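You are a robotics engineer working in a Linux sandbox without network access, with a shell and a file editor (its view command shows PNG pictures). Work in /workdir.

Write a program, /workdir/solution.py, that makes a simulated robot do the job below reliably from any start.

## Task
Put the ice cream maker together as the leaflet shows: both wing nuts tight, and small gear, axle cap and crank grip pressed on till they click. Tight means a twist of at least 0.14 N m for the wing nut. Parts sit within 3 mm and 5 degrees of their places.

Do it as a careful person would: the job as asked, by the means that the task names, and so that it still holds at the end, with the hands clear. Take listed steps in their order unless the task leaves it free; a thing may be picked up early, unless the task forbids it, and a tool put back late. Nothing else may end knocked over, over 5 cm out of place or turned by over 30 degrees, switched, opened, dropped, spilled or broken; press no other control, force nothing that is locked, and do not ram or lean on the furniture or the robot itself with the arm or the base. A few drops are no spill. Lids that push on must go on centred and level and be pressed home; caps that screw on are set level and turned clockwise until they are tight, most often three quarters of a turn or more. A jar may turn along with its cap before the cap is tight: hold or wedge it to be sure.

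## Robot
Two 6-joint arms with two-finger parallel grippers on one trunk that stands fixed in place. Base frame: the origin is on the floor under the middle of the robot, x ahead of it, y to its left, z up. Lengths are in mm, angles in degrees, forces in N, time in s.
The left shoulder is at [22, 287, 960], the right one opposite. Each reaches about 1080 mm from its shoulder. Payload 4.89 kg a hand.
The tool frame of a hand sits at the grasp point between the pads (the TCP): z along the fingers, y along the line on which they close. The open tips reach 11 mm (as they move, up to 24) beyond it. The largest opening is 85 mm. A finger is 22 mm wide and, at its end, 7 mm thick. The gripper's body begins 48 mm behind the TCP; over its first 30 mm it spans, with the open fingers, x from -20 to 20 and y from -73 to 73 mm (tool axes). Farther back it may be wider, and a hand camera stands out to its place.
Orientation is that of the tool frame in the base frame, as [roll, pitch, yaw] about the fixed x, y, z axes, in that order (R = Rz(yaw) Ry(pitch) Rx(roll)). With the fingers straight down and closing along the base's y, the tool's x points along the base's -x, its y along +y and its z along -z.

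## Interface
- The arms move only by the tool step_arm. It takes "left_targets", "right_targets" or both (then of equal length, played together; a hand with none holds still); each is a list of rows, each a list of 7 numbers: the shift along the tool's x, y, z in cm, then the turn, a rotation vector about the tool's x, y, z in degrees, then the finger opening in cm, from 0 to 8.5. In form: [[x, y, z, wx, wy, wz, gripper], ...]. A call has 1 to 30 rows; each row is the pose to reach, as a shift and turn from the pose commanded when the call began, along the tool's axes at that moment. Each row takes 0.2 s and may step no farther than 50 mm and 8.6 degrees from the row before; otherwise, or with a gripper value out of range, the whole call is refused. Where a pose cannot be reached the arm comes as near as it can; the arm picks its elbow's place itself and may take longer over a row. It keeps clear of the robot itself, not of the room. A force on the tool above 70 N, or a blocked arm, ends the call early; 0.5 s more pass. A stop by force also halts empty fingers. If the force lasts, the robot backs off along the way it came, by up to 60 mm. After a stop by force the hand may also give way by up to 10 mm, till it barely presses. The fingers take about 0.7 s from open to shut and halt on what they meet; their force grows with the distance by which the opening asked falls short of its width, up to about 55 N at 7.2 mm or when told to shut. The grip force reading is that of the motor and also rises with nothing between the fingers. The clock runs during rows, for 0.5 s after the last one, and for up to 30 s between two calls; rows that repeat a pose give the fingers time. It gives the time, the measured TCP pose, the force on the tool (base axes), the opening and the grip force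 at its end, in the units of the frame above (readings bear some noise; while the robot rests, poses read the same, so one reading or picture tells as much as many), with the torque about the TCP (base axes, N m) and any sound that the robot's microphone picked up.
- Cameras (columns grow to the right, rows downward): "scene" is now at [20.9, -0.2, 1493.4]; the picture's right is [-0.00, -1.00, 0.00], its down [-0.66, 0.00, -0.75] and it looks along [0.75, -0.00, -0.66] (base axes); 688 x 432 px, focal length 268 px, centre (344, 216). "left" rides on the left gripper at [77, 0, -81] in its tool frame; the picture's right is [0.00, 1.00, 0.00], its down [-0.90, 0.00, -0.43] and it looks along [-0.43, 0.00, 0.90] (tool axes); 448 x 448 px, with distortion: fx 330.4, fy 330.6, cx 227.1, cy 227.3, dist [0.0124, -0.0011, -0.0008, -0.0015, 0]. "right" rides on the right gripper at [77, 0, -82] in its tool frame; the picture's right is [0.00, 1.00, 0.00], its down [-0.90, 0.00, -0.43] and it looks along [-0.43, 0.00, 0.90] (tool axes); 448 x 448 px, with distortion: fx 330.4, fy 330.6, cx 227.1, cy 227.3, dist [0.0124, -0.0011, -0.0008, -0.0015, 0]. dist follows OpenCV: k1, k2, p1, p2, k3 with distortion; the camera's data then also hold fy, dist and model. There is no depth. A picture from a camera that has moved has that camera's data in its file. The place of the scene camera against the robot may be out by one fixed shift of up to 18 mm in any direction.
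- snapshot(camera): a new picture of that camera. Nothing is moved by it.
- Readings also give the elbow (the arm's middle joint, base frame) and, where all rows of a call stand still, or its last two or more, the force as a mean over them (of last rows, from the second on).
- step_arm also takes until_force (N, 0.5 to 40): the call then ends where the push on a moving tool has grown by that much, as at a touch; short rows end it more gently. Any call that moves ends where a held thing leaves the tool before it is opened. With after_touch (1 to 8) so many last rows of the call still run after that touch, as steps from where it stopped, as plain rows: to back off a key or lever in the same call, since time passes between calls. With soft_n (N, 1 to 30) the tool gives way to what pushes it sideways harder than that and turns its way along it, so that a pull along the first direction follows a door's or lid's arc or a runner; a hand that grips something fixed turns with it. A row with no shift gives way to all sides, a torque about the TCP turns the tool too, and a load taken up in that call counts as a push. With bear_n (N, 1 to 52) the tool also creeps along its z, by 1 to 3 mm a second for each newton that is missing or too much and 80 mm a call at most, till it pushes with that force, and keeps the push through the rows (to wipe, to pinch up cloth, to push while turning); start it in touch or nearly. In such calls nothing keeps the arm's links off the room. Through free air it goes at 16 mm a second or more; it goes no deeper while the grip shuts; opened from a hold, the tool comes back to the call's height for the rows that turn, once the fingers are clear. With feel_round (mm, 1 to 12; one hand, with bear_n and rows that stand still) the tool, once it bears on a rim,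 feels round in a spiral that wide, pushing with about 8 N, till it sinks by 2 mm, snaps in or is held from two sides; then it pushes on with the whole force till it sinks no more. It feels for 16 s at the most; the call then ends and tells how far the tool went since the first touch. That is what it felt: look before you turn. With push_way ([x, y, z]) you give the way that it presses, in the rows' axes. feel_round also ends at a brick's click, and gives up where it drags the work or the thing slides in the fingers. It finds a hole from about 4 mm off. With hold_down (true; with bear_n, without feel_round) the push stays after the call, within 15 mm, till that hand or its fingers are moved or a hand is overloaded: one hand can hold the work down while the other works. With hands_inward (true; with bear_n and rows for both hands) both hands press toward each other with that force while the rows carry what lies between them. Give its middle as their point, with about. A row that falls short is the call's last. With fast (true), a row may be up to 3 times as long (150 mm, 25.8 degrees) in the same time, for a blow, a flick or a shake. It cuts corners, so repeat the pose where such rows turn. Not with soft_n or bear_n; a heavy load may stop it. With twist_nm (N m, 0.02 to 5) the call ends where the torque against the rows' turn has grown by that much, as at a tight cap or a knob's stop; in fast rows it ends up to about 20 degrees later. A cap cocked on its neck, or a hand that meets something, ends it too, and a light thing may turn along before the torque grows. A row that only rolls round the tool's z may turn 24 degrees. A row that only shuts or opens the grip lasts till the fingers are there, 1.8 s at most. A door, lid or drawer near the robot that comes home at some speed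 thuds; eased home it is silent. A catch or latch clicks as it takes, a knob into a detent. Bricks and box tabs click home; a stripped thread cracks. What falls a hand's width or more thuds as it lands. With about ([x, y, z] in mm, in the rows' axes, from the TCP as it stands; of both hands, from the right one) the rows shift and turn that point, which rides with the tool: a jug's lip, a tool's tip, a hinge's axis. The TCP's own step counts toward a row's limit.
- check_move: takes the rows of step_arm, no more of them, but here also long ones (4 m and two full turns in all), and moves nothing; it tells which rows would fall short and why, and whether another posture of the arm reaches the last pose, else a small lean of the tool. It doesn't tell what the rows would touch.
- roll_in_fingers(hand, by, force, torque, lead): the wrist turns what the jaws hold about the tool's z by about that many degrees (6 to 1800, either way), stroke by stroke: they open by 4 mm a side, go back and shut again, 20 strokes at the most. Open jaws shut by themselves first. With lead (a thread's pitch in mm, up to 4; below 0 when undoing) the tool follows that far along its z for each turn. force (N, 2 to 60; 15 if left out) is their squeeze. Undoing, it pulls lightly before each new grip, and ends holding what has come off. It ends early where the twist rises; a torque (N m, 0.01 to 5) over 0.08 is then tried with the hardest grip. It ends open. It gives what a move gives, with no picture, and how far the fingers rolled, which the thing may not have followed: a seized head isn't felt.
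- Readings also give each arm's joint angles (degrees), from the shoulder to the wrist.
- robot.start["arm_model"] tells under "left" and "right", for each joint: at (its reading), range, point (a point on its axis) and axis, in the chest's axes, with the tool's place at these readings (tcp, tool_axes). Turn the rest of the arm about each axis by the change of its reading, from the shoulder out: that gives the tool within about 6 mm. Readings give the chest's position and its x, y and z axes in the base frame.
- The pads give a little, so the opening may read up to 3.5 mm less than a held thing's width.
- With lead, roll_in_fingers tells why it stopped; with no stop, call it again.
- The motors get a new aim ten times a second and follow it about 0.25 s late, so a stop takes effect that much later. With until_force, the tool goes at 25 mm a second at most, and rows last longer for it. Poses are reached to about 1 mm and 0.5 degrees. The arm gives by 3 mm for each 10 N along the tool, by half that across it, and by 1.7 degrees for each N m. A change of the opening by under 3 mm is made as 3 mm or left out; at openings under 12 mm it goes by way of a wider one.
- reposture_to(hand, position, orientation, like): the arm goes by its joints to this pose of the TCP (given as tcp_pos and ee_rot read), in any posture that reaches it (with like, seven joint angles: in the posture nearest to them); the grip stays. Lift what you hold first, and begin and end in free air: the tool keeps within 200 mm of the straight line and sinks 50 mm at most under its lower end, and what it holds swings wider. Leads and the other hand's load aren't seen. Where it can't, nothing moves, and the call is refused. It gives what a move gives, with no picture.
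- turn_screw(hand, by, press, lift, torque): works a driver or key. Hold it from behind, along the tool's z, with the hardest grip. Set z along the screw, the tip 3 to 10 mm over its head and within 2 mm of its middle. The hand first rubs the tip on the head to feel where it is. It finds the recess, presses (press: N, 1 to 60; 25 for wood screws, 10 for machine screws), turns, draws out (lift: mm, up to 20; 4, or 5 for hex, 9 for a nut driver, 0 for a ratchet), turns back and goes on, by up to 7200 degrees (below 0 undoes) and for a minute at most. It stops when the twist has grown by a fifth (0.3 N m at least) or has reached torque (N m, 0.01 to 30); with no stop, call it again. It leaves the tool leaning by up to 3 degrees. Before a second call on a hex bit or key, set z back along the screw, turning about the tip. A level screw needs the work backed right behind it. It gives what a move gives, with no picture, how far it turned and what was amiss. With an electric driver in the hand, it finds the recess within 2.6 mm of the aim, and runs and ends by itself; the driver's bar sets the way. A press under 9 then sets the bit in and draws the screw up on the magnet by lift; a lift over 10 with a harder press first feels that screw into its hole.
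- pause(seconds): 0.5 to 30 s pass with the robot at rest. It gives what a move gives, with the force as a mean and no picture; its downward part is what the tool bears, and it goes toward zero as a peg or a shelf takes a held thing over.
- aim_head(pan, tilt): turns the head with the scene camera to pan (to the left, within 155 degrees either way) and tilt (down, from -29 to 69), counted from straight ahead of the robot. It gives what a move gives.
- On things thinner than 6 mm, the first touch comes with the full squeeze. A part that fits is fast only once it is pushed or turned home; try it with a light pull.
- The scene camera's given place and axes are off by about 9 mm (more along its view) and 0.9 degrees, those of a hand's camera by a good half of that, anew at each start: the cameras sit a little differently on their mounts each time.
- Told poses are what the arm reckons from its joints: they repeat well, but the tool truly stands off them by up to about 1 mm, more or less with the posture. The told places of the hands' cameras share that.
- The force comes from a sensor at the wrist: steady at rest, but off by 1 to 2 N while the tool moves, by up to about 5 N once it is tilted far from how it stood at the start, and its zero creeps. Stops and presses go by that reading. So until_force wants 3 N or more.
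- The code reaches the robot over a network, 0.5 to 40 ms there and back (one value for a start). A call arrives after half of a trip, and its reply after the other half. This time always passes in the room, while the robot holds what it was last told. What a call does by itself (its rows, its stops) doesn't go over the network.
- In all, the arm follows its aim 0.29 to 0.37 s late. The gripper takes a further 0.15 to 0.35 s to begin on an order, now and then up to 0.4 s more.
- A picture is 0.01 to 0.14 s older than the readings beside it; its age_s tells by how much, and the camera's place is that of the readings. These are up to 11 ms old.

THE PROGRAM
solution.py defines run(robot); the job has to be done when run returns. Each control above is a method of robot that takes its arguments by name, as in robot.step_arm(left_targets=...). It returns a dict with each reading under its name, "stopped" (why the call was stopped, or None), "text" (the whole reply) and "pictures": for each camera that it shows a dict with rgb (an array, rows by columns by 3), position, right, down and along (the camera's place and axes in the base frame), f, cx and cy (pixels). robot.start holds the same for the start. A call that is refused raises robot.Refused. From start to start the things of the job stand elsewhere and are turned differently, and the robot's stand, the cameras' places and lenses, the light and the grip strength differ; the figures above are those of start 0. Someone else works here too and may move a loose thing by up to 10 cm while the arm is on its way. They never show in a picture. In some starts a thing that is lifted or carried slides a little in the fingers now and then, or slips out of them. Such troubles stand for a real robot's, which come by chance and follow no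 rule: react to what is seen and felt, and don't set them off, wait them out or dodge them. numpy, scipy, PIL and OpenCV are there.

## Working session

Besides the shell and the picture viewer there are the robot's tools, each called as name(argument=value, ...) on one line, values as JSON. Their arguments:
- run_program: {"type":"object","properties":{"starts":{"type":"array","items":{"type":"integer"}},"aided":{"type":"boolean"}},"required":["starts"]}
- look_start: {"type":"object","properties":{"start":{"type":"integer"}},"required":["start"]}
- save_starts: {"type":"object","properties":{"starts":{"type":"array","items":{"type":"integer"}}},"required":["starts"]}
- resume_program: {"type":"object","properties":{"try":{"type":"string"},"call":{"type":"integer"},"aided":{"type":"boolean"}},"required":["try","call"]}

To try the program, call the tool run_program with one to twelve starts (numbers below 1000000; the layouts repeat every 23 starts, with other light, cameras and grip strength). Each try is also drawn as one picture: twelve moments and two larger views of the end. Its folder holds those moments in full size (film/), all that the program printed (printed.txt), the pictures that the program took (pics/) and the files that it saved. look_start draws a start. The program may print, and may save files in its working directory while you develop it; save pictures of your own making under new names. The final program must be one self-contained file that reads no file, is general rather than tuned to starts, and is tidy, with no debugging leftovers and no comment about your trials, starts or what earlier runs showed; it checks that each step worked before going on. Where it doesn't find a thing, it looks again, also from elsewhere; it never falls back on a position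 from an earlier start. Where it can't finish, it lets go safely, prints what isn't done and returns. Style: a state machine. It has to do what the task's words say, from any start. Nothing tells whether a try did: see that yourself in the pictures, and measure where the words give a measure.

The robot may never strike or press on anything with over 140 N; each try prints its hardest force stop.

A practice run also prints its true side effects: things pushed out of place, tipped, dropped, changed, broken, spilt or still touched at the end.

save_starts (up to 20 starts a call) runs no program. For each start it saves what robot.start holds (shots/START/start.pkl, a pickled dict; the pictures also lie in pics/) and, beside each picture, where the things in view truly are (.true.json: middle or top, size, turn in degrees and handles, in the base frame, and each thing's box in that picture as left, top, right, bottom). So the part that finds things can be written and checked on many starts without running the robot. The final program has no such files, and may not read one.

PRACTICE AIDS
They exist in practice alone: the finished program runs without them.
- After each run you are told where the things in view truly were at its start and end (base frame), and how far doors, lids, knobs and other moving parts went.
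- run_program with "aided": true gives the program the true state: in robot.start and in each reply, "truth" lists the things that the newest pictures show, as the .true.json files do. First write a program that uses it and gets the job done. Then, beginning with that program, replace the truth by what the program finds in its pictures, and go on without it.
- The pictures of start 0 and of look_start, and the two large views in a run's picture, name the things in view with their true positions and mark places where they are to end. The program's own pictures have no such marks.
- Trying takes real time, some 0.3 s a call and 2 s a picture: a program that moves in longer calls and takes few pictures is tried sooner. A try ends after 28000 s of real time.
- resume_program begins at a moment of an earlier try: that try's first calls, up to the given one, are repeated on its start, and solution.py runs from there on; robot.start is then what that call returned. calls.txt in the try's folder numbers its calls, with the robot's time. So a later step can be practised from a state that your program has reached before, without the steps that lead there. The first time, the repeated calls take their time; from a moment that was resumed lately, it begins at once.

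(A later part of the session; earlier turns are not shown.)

View /tmp/p.png

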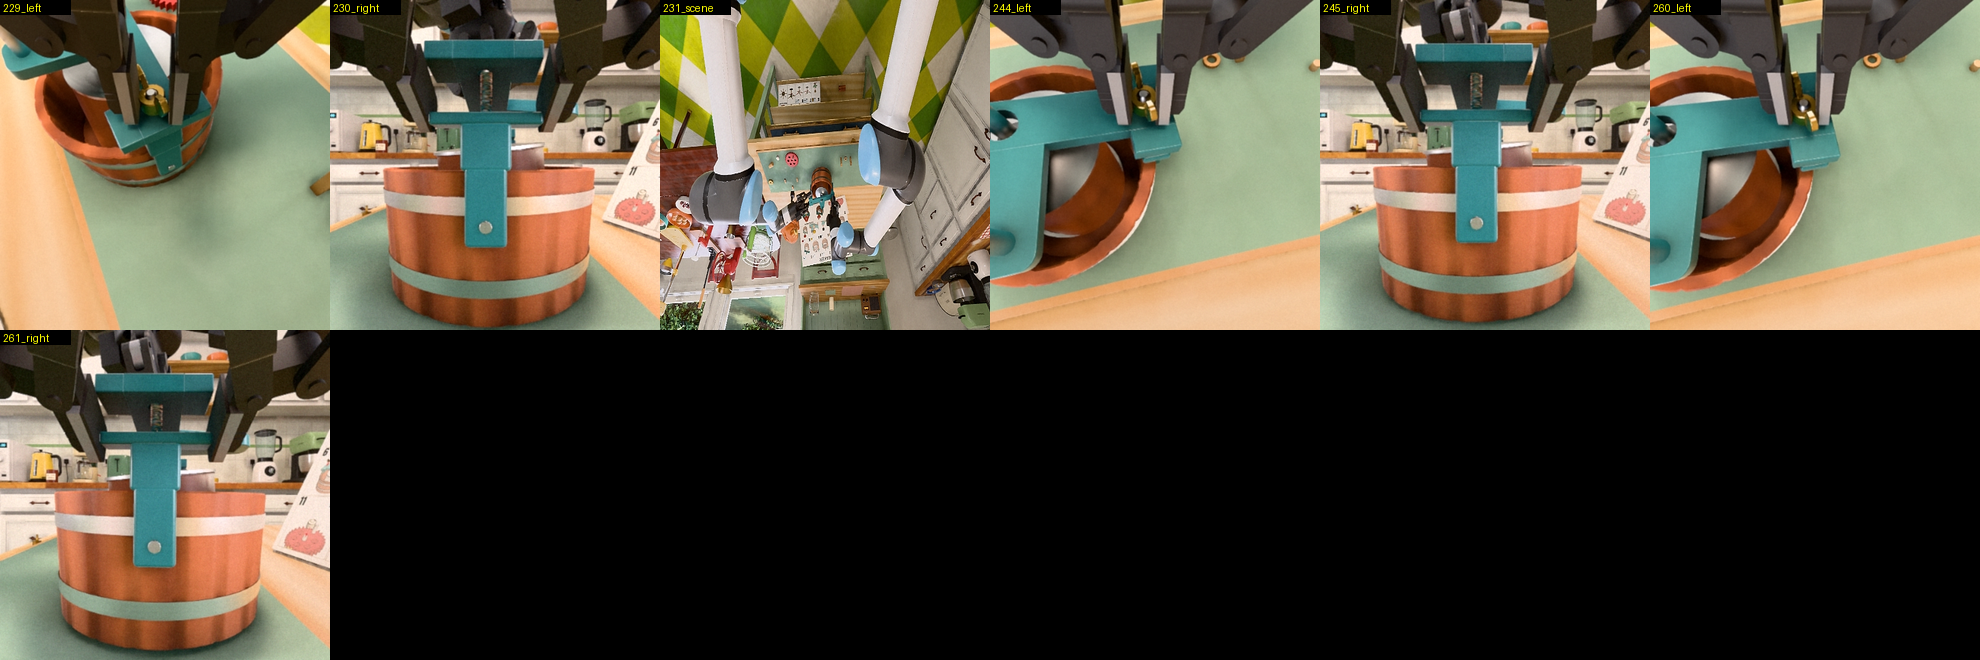

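```bash
cd /workdir && ls && ls src dev dev/keep && wc -l src/*
```

```text
dev
pics
runs
shots
solution.py
src
start0
dev:
98_stress.py
ba.py
base0.py
build.py
c.sh
clean.py
collect.py
data.py
drops.py
dry.py
ed.py
ends.py
exp.py
g1.py
g2.py
g3.py
geo.py
head.py
keep
lg.sh
lib0.py
m.png
m1.png
m2.png
mock.py
mont.py
notes.py
ns.py
pics.py
replay.py
resurvey.py
screws.py
show.py
stats.py
t_board.py
t_drop.py
t_find.py
t_head.py
t_leaf.py
t_nut.py
t_plan.py
t_surveys.py
t_why.py
tl.sh
truth.py
x0.py

dev/keep:
final_036.py
src_028
src_032
src_035
src_036

src:
00_head.py
05_dev.py
10_geometry.py
20_shapes.py
25_parts.py
30_vision.py
40_finding.py
55_arms.py
60_space.py
70_planning.py
80_handling.py
90_assembly.py
99_dev.py
    16 src/00_head.py
     7 src/05_dev.py
   150 src/10_geometry.py
    83 src/20_shapes.py
    61 src/25_parts.py
   228 src/30_vision.py
   383 src/40_finding.py
   197 src/55_arms.py
    90 src/60_space.py
   189 src/70_planning.py
   107 src/80_handling.py
   545 src/90_assembly.py
    15 src/99_dev.py
  2071 total
```

```bash
cd /workdir && cat src/90_assembly.py
```

```text
# ---------------------------------------------------------------- the state machine

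MOST_SETBACKS = 12  # for each step
TIGHT, FORK_SHUT, FORK_OPEN = 0.24, 17.0, 44.0
MOST_PECKS = 13
BRIDGE_TWISTS = [0, 0.8, -0.8]
MESH_TWISTS = [0, *[side * 1.1 * k for k in range(1, 7) for side in (1, -1)]]


def likeliest(spots, misses):
    """Which of some spots about a hole's supposed middle is likeliest to be over it, after the misses."""
    holes = lattice((4, 4, 0), 0.25)

    def chances(points):
        return 0.9 / (1 + np.linalg.norm(np.reshape(points, (-1, 1, 3))[..., :2] - holes[:, :2], axis=2) ** 6)

    return np.argmax(chances(spots) @ ((1 + dot(holes, holes)) ** -2 * np.prod(1 - chances(misses), axis=0)))


class Assembly:
    """Each state is a method that returns the next one; trouble of any kind leads to recover."""

    def __init__(self, robot):
        self.robot, self.crew = robot, Crew(robot)
        self.link, self.scene = self.crew.link, None
        self.step, self.thing, self.hop, self.arm = None, None, None, None
        self.sureness, self.spin, self.helper, self.onward = 0.0, 0.0, None, None
        self.setbacks, self.hops, self.surveys, self.misses = Counter(), Counter(), 0, 0

    def run(self):
        state = self.find_table
        while state:
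            log('==', state.__name__, self.step and self.step.title, 'call', CALLS[0], 'time', self.link.readings['time'])  #DEV
            try:
                state = state()
            except Exception as trouble:
                log('!! TROUBLE', repr(trouble), '' if isinstance(trouble, Trouble) else __import__('traceback').format_exc())  #DEV
                print(f'Setback ({self.title()}): {trouble}')
                self.setbacks[self.title()] += 1
                self.onward, spare = getattr(trouble, 'onward', None), self.tries_left() + 3
                state = self.recover if spare > 0 else self.give_up if spare == 0 else self.report

    def title(self):
        return self.step.title if self.step else 'survey'

    def tries_left(self):
        return MOST_SETBACKS - self.setbacks[self.title()]

    # ---- finding

    def find_table(self):
        """Finds the board roughly with the head's camera."""
        picture = self.robot.start['pictures']['scene']
        for pan in (0, 25, -25, None):
            middle, share = spot_board(View(picture, told_pose(picture)))
            if share > 0.45:
                self.scene = self.crew.scene = Scene(frame(middle))
                return self.survey
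            if pan is not None:
                self.robot.aim_head(pan=pan, tilt=42)
                picture = self.link.snapshot('scene')
        return self.report

    def overview(self):
        """Pictures of the whole board; the first ones also serve to calibrate the hands' cameras."""
        views = []
        for arm in self.crew.arms:
            self.arm = arm
            some = self.crew.survey(arm, (0, 25, -25)[self.surveys % 3])
            if not self.surveys:
                arm.correction = calibrate(some)
                for view in some:
                    view.pose = told_pose(view.picture) @ arm.correction
            views += some
        self.surveys += 1
        self.scene.refit_board(views)
        return views

    def least_merit(self):
        """A doubtful find of a lost part counts only once a whole search has shown nothing better."""
        return SURE if self.thing and not self.misses else FOUND

    def survey(self):
        """Looks everywhere for the things that are missing."""
        views, scene = self.overview(), self.scene
        scene.search(views, scene.board[:3, 3], (300, 480), self.least_merit())
        if scene.tub.pose is None or self.step and self.wanted().pose is None:
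            self.misses += 1
            raise Trouble('something is missing')
        scene.tub.pose = frame(scene.tub.pose[:3, 3], turn(UP, wrap(heading(scene.tub.pose[:3, 0]), 180)))
        return self.choose

    def get_bearings(self):
        """Finds the board and the machine anew, as a thing may be gone because all was pushed aside."""
        self.scene.refit_machine(self.overview())
        return self.choose

    def undone(self):
        done = [thing.step for thing in self.scene.things if thing.fast] if self.scene else []
        return [step for step in STEPS if step not in done]

    def wanted(self):
        """The part for the step; of two, one in place comes first, then one begun with, then one that is found."""
        things = [t for t in self.scene.things if t.kind.name == self.step.name and t.step in (None, self.step)]
        return min(things, key=lambda t: (t.step is None, t is not self.thing, t.pose is None))

    def choose(self):
        """Takes up the first step of the leaflet that is not done."""
        if self.scene.tub.pose is None:
            return self.survey
        if not self.undone():
            return self.withdraw
        self.step = self.undone()[0]
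        self.thing = self.wanted()
        if self.thing.step:
            return self.check
        return self.seek if self.thing.pose is None else self.look

    def seek(self):
        """Looks for a lost part around its last place, from other sides each time, and then everywhere."""
        if self.thing.last_seen is not None:
            spot = np.append(self.thing.last_seen[:2], BOARD_TOP)
            views = self.crew.views_of(spot, 120, 3, best_lean=(22, 46, 10)[self.misses % 3])
            self.scene.search(views, spot, (150, 150), self.least_merit())
        return self.survey if self.wanted().pose is None else self.choose

    def look(self):
        """Finds the part's pose anew from close by."""
        thing = self.thing
        views = self.crew.views_of(thing.middle, thing.shape.radius, 2 + (len(thing.kind.rests) > 1), thing)
        self.scene.prepare(views, thing)
        fits = [one for ground in self.scene.grounds(thing) for one in (
            match(thing.kind, thing.middle, views, ground), settle_on(thing.kind, thing.pose, views, ground))]
        score, pose = max(fits, key=first)
        log('look', score, show(pose)); note('look', views, [(thing.shape, pose)]); truth(thing)  #DEV
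        self.sureness = agreement(thing.shape, pose, views)
        if score < FOUND or self.sureness < (GLIMPSED if self.step.name in FAINT else SEEN):
            self.scene.doubt(thing)
            raise Trouble('the part is not where it was', self.get_bearings)
        if self.step.name == 'can' and tilt_of(pose) > 60 and mouth_signs(pose, views) < 0:
            pose = turned_over(thing.shape, pose)
            log('turned over', mouth_signs(pose, views))  #DEV
        thing.pose, thing.last_seen, self.misses = pose, None, 0
        return self.plan

    # ---- taking and leaving

    def rest(self):
        """How high the part's foot rests in the machine before it is fastened."""
        return self.step.seat[2] + self.step.proud

    def seat(self):
        """Where the part's foot belongs; the place of the crank grip turns with the wheel."""
        pose = self.scene.tub.pose @ frame(self.step.seat)
        if self.step.name == 'grip':
            pose[:2, 3] = apply(self.scene.built('wheel').pose, (PIN_X, 0, 10))[:2]
        return pose

    def goals(self):
        """The poses in which the part may rest there."""
        return np.array([self.seat() @ frame(UP * self.step.proud, turn(UP, spin)) for spin in self.spins()])

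    def spins(self):
        return range(0, 360, self.step.name != 'nut' and self.thing.kind.period or 15)

    def headroom(self):
        """How high over that rest the part is brought: just over its first gate, but clear of the studs."""
        return max(HOVER, self.step.gates[0][1] + 8) - self.rest()

    def plan(self):
        self.hop = plan_hop(self.crew.space(self.thing), self.crew.arms, self.thing, self.goals(), self.headroom() + 15)
        self.hops[self.step.title] += 1
        log('plan', describe(self.thing), self.hop.price, self.hop.arm.name, 'w', self.hop.width, 'lean', tilt_of(self.hop.start @ self.hop.grasp @ frame(rotation=UPSIDE_DOWN)), 'to', self.hop.landing and show(self.hop.landing[0]))  #DEV
        if not np.isfinite(self.hop.price) or self.hops[self.step.title] > 2 * MOST_SETBACKS:
            self.scene.doubt(self.thing)
            raise Trouble('no grasp suits the part')
        self.arm, self.thing.pose = self.hop.arm, self.hop.start
        return self.pick

    def pick(self):
        arm, thing, hop = self.arm, self.thing, self.hop
        self.crew.travel(arm, backed(thing.pose @ hop.grasp, READY), hop.width + SPARE)
        view = arm.photograph()
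        self.scene.prepare([view], thing)
        score, pose = track(thing.shape, thing.pose, [view], (2, 2, 0.15, 0.7, 0.7, 2), lattice((8, 8, 0), 1))
        log('ready', score, 'of', self.sureness, show(inverse(thing.pose) @ pose)); note('ready', [view], [(thing.shape, pose)]); truth(thing)  #DEV
        if score < 0.5 * self.sureness:
            raise Trouble('the part has moved')
        thing.pose, tool = pose, pose @ hop.grasp
        thing.failed_grasps.append(tool)
        if max(gap(arm.aim, backed(tool, READY))) > 2:
            arm.move(backed(tool, READY))
        if arm.creep(tool, 5, 4.5) > 3:
            raise Trouble('the fingers met something')
        if not self.link.readings['stopped']:
            arm.settle(tool)
        arm.grip(0)
        held = inverse(arm.pose) @ thing.pose
        jaws = held @ hop.grasp
        held = shifted(turned(held, swing(jaws[:3, 1], (0, 1, 0)), jaws[:3, 3]), (0, -jaws[1, 3], 0))
        thing.pose, thing.held, self.link.sounds = None, held, []
        self.make_sure_of_load()
        if arm.shift(UP * 14, 5, until_force=15):
            raise Trouble('the part is caught')
        self.make_sure_of_load()
        return self.set_down if hop.landing else self.line_up

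    def holding(self):
        return 0.4 * self.hop.width < self.arm.width < self.hop.width + 6

    def make_sure_of_load(self):
        if not self.holding():
            raise Trouble('the part is not in the hand')

    def let_go(self):
        """Opens the hand and draws it back; the part stays where it is."""
        arm, thing = self.arm, self.thing
        thing.pose, thing.held = arm.pose @ thing.held, None
        arm.grip(max(self.hop.width, arm.width) + SPARE)
        arm.move(arm.in_reach(backed(arm.aim, READY)), 15)

    def set_down(self):
        """Leaves the part on the mat, where a better grasp can be had."""
        arm, thing, space = self.arm, self.thing, self.crew.space()
        start, landing = self.hop.start, self.hop.landing
        ways = [landing] if landing else [(start, start), *landings(space, thing.kind, start[:3, :3])]
        tools = np.array([alike(way[0], thing.kind.period) @ inverse(thing.held) for way in ways])
        prices = tool_prices(space, [arm], tools.reshape(-1, 4, 4), self.hop.width, 'leave')[0]
        prices += [(way[0][2, 3] - BOARD_TOP) / 10 for way in ways for _ in tools[0]]
        way, spin = np.unravel_index(np.argmin(prices), tools.shape[:2])
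        tool = tools[way, spin]
        self.crew.travel(arm, shifted(tool, UP * 22))
        self.make_sure_of_load()
        arm.creep(shifted(tool, UP * -3), 2.5, 4)
        log('set down', show(arm.pose @ thing.held))  #DEV
        self.let_go()
        thing.pose = ways[way][1]
        return self.choose if self.tries_left() > 0 else self.withdraw

    # ---- building in

    def sight(self, base):
        """Refits the part in the hand, the machine and the part of it that comes next from a new picture."""
        self.make_sure_of_load()
        view = self.arm.photograph()
        if self.scene.refit_held(self.thing, view) < GLIMPSED and self.step.name not in FAINT:
            raise Trouble('the part sits badly in the hand')
        self.scene.refit_machine([view])
        if base is not self.scene.tub:
            self.scene.refit_part(base, [view])

    def line_up(self):
        """Holds the part over its place, turned as suits the arm best."""
        for again in range(3):
            tools = self.goals() @ inverse(self.thing.held)
            prices = tool_prices(self.crew.space(), [self.arm], tools, self.hop.width, 'build', self.headroom())[0]
            prices += [gap(tool, self.arm.pose)[1] / (30 if again else 300) for tool in tools]
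            if not np.isfinite(prices.min()):
                raise Trouble('this grasp does not suit the machine')
            self.spin, hover = self.spins()[np.argmin(prices)], shifted(tools[np.argmin(prices)], UP * self.headroom())
            if again and max(gap(self.arm.pose, hover)) < 5:
                break
            self.crew.travel(self.arm, hover)
            self.sight(self.scene.built(self.step.gates[0][0]))
        return self.insert

    def foot(self):
        """The height of the foot of the part in the hand over the tub's."""
        return (self.arm.pose @ self.thing.held - self.scene.tub.pose)[2, 3]

    def centred(self, base, height, twist=0):
        """The pose of the part with its foot at a height, centred on a part of the machine."""
        tub, spin = self.scene.tub.pose, self.spin + twist
        if self.step.name == 'wheel':
            spin -= wrap(heading(self.scene.built('gear').pose[:3, 0]) - heading(tub[:3, 0]), 36) * 10 / 28
        if base.kind.name == 'gear':
            spot = (self.arm.pose @ self.thing.held)[:3, 3]
        else:
            spot = apply(base.pose, np.subtract((*self.step.seat[:2], height), base.step.seat if base.step else 0))
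        return frame((*spot[:2], tub[2, 3] + height), tub[:3, :3] @ turn(UP, spin))

    def pass_gate(self, base, height, floor):
        """Lowers the part through a gate; where it lands on a rim, it tries the spots around."""
        arm, thing, misses, meshing = self.arm, self.thing, [], base.kind.name == 'gear'
        through, bottom = height - min(4.5, 0.55 * (height - floor)), floor - 4 * (floor < self.rest() + 1)
        twists = MESH_TWISTS if meshing else BRIDGE_TWISTS if self.step.name == 'bridge' else [0]
        if self.foot() > height + 14:
            if arm.creep(self.centred(base, height + 7) @ inverse(thing.held), 5, 5) > 4:
                raise Trouble('the part met something on its way down')
            self.sight(base)
        for attempt, twist in zip(range(MOST_PECKS), itertools.cycle(twists)):
            if self.foot() < through:
                return
            if attempt in (2, 6) and not meshing:
                arm.shift(UP * 4, 4)
                self.sight(base)
            goal = self.centred(base, max(self.foot(), height + 2.5), twist)
            if gap(goal, arm.pose @ thing.held)[1] > (1 if len(twists) == 1 else 0.45):
                arm.move(goal @ inverse(thing.held))
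            off = (arm.pose @ thing.held - goal)[:3, 3]
            steps = lattice((3, 3, 0), 1) * (not meshing) - off.round() * (1, 1, 0)
            tried = [(tool @ thing.held - goal)[:3, 3] for tool, other in misses if other == twist]
            arm.peck(steps[likeliest(off + steps, tried)], max(-off[2].round(), 0), self.foot() - bottom, 4)
            log('peck', attempt, 'off', (arm.pose @ thing.held - goal)[:2, 3], 'foot', self.foot(), 'gate', height)  #DEV
            self.make_sure_of_load()
            misses.append((arm.pose, twist))
            if self.foot() > through and not meshing:
                arm.shift(UP * (through - 2 - self.foot()), 1.5, until_force=10)
                log('  push', (arm.pose @ thing.held - goal)[:2, 3], 'foot', self.foot())  #DEV
        if self.foot() > through:
            raise Trouble('the part finds no way in')

    def insert(self):
        gates, rest = self.step.gates, self.rest()
        for (name, height), floor in zip(gates, [height + 6 for _, height in gates[1:]] + [rest]):
            self.pass_gate(self.scene.built(name), height, floor)
        if self.foot() > rest + 1.5 or not self.link.readings['stopped']:
            self.arm.shift(UP * (rest - 8 - self.foot()), 2, until_force=6)
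        log('seated', self.foot(), 'of', rest)  #DEV
        self.make_sure_of_load()
        self.let_go()
        self.note_in_place(self.thing.pose)
        return self.check

    def note_in_place(self, pose):
        self.thing.pose = upright(frame((*pose[:2, 3], self.scene.tub.pose[2, 3] + self.rest()), pose[:3, :3]))
        self.thing.step, self.thing.last_seen, self.thing.failed_grasps = self.step, None, []

    # ---- fastening

    def steady(self):
        """Has the hand that is farther from the nut hold the bridge's other end, lest the tub turn along."""
        side, pose = -np.sign(self.step.seat[1]), self.scene.built('bridge').pose
        helper = self.arm = self.crew.arms[int(side < 0)]
        tools = pose @ frame(rotation=turn(UP, 90 - 90 * side)) @ BRIDGE_END.poses
        prices = tool_prices(self.crew.space(), [helper], tools, BRIDGE_END.width + 8, 'take')[0] + BRIDGE_END.prices
        if not np.isfinite(prices.min()):
            raise Trouble('no hand gets there')
        tool = tools[np.argmin(prices)]
        log('steady', helper.name, 'price', prices.min(), show(inverse(self.scene.tub.pose) @ tool))  #DEV
        self.crew.travel(helper, backed(tool, READY), BRIDGE_END.width + SPARE)
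        self.helper = helper
        if helper.creep(tool, 5, 4.5) > 3:
            raise Trouble('the fingers met something')
        helper.settle(tool)
        helper.grip(BRIDGE_END.width - 5)
        if helper.width < BRIDGE_END.width - 4:
            raise Trouble('the bridge is not in the hand')
        helper.grip(helper.width - 0.5)
        self.arm = self.crew.other(helper)
        return self.screw

    def release_bridge(self):
        helper, self.helper = self.helper, None
        if helper:
            helper.grip(BRIDGE_END.width + SPARE)
            helper.move(helper.in_reach(backed(helper.aim, READY)), 15)

    def fork_point(self):
        return apply(self.scene.built('bridge').pose, (*self.step.seat[:2], 15))

    def screw(self):
        """Turns the nut down by half turns: with the fingers as a loose fork about its wings, at last in a grip."""
        arm, nut = self.arm, self.thing
        forks = np.array([backed(frame(rotation=tool_axes(heading(self.fork_point() - arm.base), lean)), 22)
                          for lean in range(17)])
        fork = forks[np.argmin(np.minimum(arm.strain(frame(self.fork_point()) @ forks), 99) + 80 * forks[:, 2, 2])]
        start = (heading(nut.pose[:3, 0] @ fork[:3, :3]) + 125) % 180 - 125

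        def over_wings(height):
            return arm.in_reach(frame(self.fork_point() + UP * height) @ fork @ frame(rotation=turn(UP, start)))

        def rolled():
            return heading(arm.pose[:3, 0] @ fork[:3, :3])

        self.crew.go(arm, over_wings(35), FORK_OPEN)
        view = arm.photograph()
        self.scene.refit_machine([view])
        self.scene.refit_part(self.scene.built('bridge'), [view])
        arm.move(over_wings(22), rest=0)
        if arm.creep(over_wings(0), 4, 5) > 3:
            raise Trouble('the fingers met something')
        arm.settle(over_wings(0))
        loose_strokes, twist = min(2 * (nut.pose[2, 3] - self.seat()[2, 3]) - 3, 10), 0
        log('screw lean', tilt_of(fork @ frame(rotation=UPSIDE_DOWN)), 'loose', loose_strokes)  #DEV
        for stroke in range(17):
            slack = arm.reading('ft_torque')[2]
            arm.opening, pace, end = (FORK_SHUT, 23.9, 95) if stroke < loose_strokes else (0, 9.5, 85)
            while rolled() < end - 5 and not twist:
                if not arm.roll(end - rolled(), pace, twist_nm=0.1):
                    break
                twist = self.tighten(slack)
            log('stroke', stroke, 'angle', rolled(), 'twist', twist)  #DEV
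            arm.opening = FORK_OPEN
            if twist:
                break
            arm.roll(-95 - end, 23.9)
        arm.grip(FORK_OPEN)
        arm.shift(UP * 35, 15)
        self.release_bridge()
        nut.fast = twist > TIGHT
        if not nut.fast:
            raise Trouble('the nut is not tight')
        print(f'The {self.step.title} is tight: {twist:.2f} N m.')
        return self.check

    def tighten(self, slack):
        """Turns on in small steps and gives the twist that the nut has borne, or 0 if it still runs freely."""
        self.arm.opening = 0
        for step in range(13):
            self.arm.roll(3.5, 4)
            twist = self.arm.reading('ft_torque')[2] - slack
            if twist > TIGHT:
                return twist
            if step > 5 and twist < 0.085:
                break
        return 0

    def press(self):
        """Presses on the part's top with the edge of the fingers, harder and harder, till it clicks."""
        thing, opening = self.thing, 14.0 * (self.step.name == 'gear')
        top = apply(thing.pose, (0, 0, thing.shape.vertices[:, 2].max()))
        edges = [frame(-axes @ (9.5 * np.sign(lean), 0, fingertip(opening)), axes)
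                 for lean in range(-52, 53, 8) if abs(lean) > 8 for axes in [tool_axes(way, lean) for way in ROUND]]
        tools = frame(top + UP * 2) @ np.array(edges)
        prices = tool_prices(self.crew.space(thing), self.crew.arms, tools, opening - SPARE, 'take')
        prices += [[gap(tool, arm.pose)[1] / 200 + (arm is not self.arm) for tool in tools] for arm in self.crew.arms]
        if not np.isfinite(prices.min()):
            raise Trouble('no hand gets there')
        hand, best = np.unravel_index(np.argmin(prices), prices.shape)
        touch, arm = shifted(edges[best], top), self.crew.arms[hand]
        self.arm = arm
        self.crew.travel(arm, shifted(touch, UP * 30), opening)
        arm.move(shifted(touch, UP * 8))
        slack = arm.reading('wrist_force')
        arm.move(shifted(touch, UP * -4), 1.5, until_force=3.5)
        for force in np.linspace(0, self.step.press, 11)[1:]:
            if self.link.heard('snap') or (touch - arm.pose)[2, 3] > self.step.proud + 5:
                break
            arm.bear(self.thrust() * force - (arm.reading('wrist_force') - slack))
        arm.shift(UP * 50, 15)
        if self.link.heard('snap'):
            return self.check
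        if self.step.name == 'gear' and thing.fallen:
            thing.pose, thing.step = turned_over(thing.shape, thing.pose), None
            raise Trouble('the gear did not click; it looks alike from both sides and may be upside down', self.plan)
        raise Trouble('the part did not click')

    def thrust(self):
        """The way a pressed part pushes back; the grip is pressed toward the axle lest it lever the cap off."""
        if self.step.name != 'grip':
            return UP
        return UP + 0.35 * self.scene.built('wheel').pose[:3, 0]

    # ---- checking

    def heed_sounds(self):
        """A click tells that the part is fast, and a pop that the axle cap is no longer."""
        if self.step.press and self.link.heard('snap'):
            self.thing.fast = True
        if self.link.heard('pop') and self.step.name == 'grip':
            self.scene.built('cap').fast = False
        self.link.sounds = []

    def find_in_machine(self, views):
        """The agreement and the pose of the part at its seat, where it may also sit high or cocked."""
        shape, seat = self.thing.shape, frame(self.seat()[:3, 3], upright(self.thing.pose)[:3, :3])
        turns = set(np.linspace(-0.5, 0.5, 13)[1:] * (self.thing.kind.period % 360))
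        self.scene.prepare(views, self.thing)
        score, pose = track(shape, seat, views, (1, 1, 0.5, 1, 1, 3), lattice((3, 3, 6), 1) + UP * 6,
                            spun(seat, UP, turns, seat[:3, 3]))
        if score < 0.4 and not self.thing.fast:
            angles = np.arange(1, 4) * min(15, 300 / shape.radius)
            cocked = [one for axis in circle(1, 8) for one in spun(seat, (*axis, 0), angles, apply(seat, shape.middle))]
            score, pose = track(shape, pose, views, (1, 1, 1, 1, 1, 3), lattice((6, 6, 6), 1.5) + UP * 6, cocked,
                                (0.1, 0.1))
        return score, pose

    def check(self):
        """Looks whether the part sits where it should, and has it fastened if it is not fast yet."""
        thing, step = self.thing, self.step
        self.heed_sounds()
        views = self.crew.views_of(thing.middle, thing.shape.radius, 2, thing, arm=self.arm, best_lean=46)
        if not self.scene.refit_machine(views):
            raise Trouble('the machine is not where it was', self.get_bearings)
        score, pose = self.find_in_machine(views)
        off = (pose - self.seat())[:3, 3]
        log('check', score, 'off', off, 'tilt', tilt_of(pose), 'yaw', heading(pose[:3, 0])); note('check', views, [(thing.shape, pose)]); truth(thing)  #DEV
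        if score > SEEN:
            thing.pose = pose
        if thing.fast:
            return self.choose
        if score < SEEN:
            thing.lose(self.seat()[:3, 3])
            raise Trouble('the part is not in the machine')
        if np.hypot(*off[:2]) > 3 or off[2] > step.proud + 2.5 or tilt_of(pose) > 5:
            thing.step, self.sureness = None, score
            raise Trouble('the part is out of place', self.plan)
        if step.name == 'bridge':
            thing.pose = self.scene.tub.pose @ BRIDGE_SEAT
        thing.fast = not step.proud
        return self.choose if thing.fast else self.press if step.press else self.steady

    # ---- trouble and the end

    def recover(self):
        """Gets the hand clear, with its part set down safely, and starts the step again."""
        arm, thing, onward = self.arm, self.thing, self.onward or self.choose
        self.release_bridge()
        if thing and thing.held is not None:
            if self.holding():
                self.hop = self.hop._replace(landing=None)
                if not arm.shift(UP * 35, 5, until_force=15):
                    return self.set_down
                self.let_go()
            else:
                pose = arm.pose @ thing.held
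                thing.lose(apply(pose, thing.shape.middle))
                if np.hypot(*(pose - self.goals()[0])[:2, 3]) < 12:
                    self.note_in_place(pose)
                    onward = self.check
                arm.grip(max(self.hop.width, arm.width) + SPARE)
        if arm and arm.pose[2, 3] < BOARD_TOP + 220:
            arm.move(arm.in_reach(backed(arm.pose, 40)), 10, until_force=15)
        return onward if self.tries_left() > 0 else self.withdraw

    def give_up(self):
        """When even recovering fails: lowers what the hand holds till it rests on something, and lets go."""
        if self.thing and self.thing.held is not None:
            self.arm.shift(UP * (BOARD_TOP - self.arm.pose[2, 3]), 5, until_force=5)
            self.let_go()
        return self.withdraw

    def withdraw(self):
        self.crew.park(*self.crew.arms)
        return self.report

    def report(self):
        undone = ', '.join(step.title for step in self.undone())
        print(f'Not done: {undone}.' if undone else 'The ice cream maker is put together.')
        return None


def run(robot):
    Assembly(robot).run()
```

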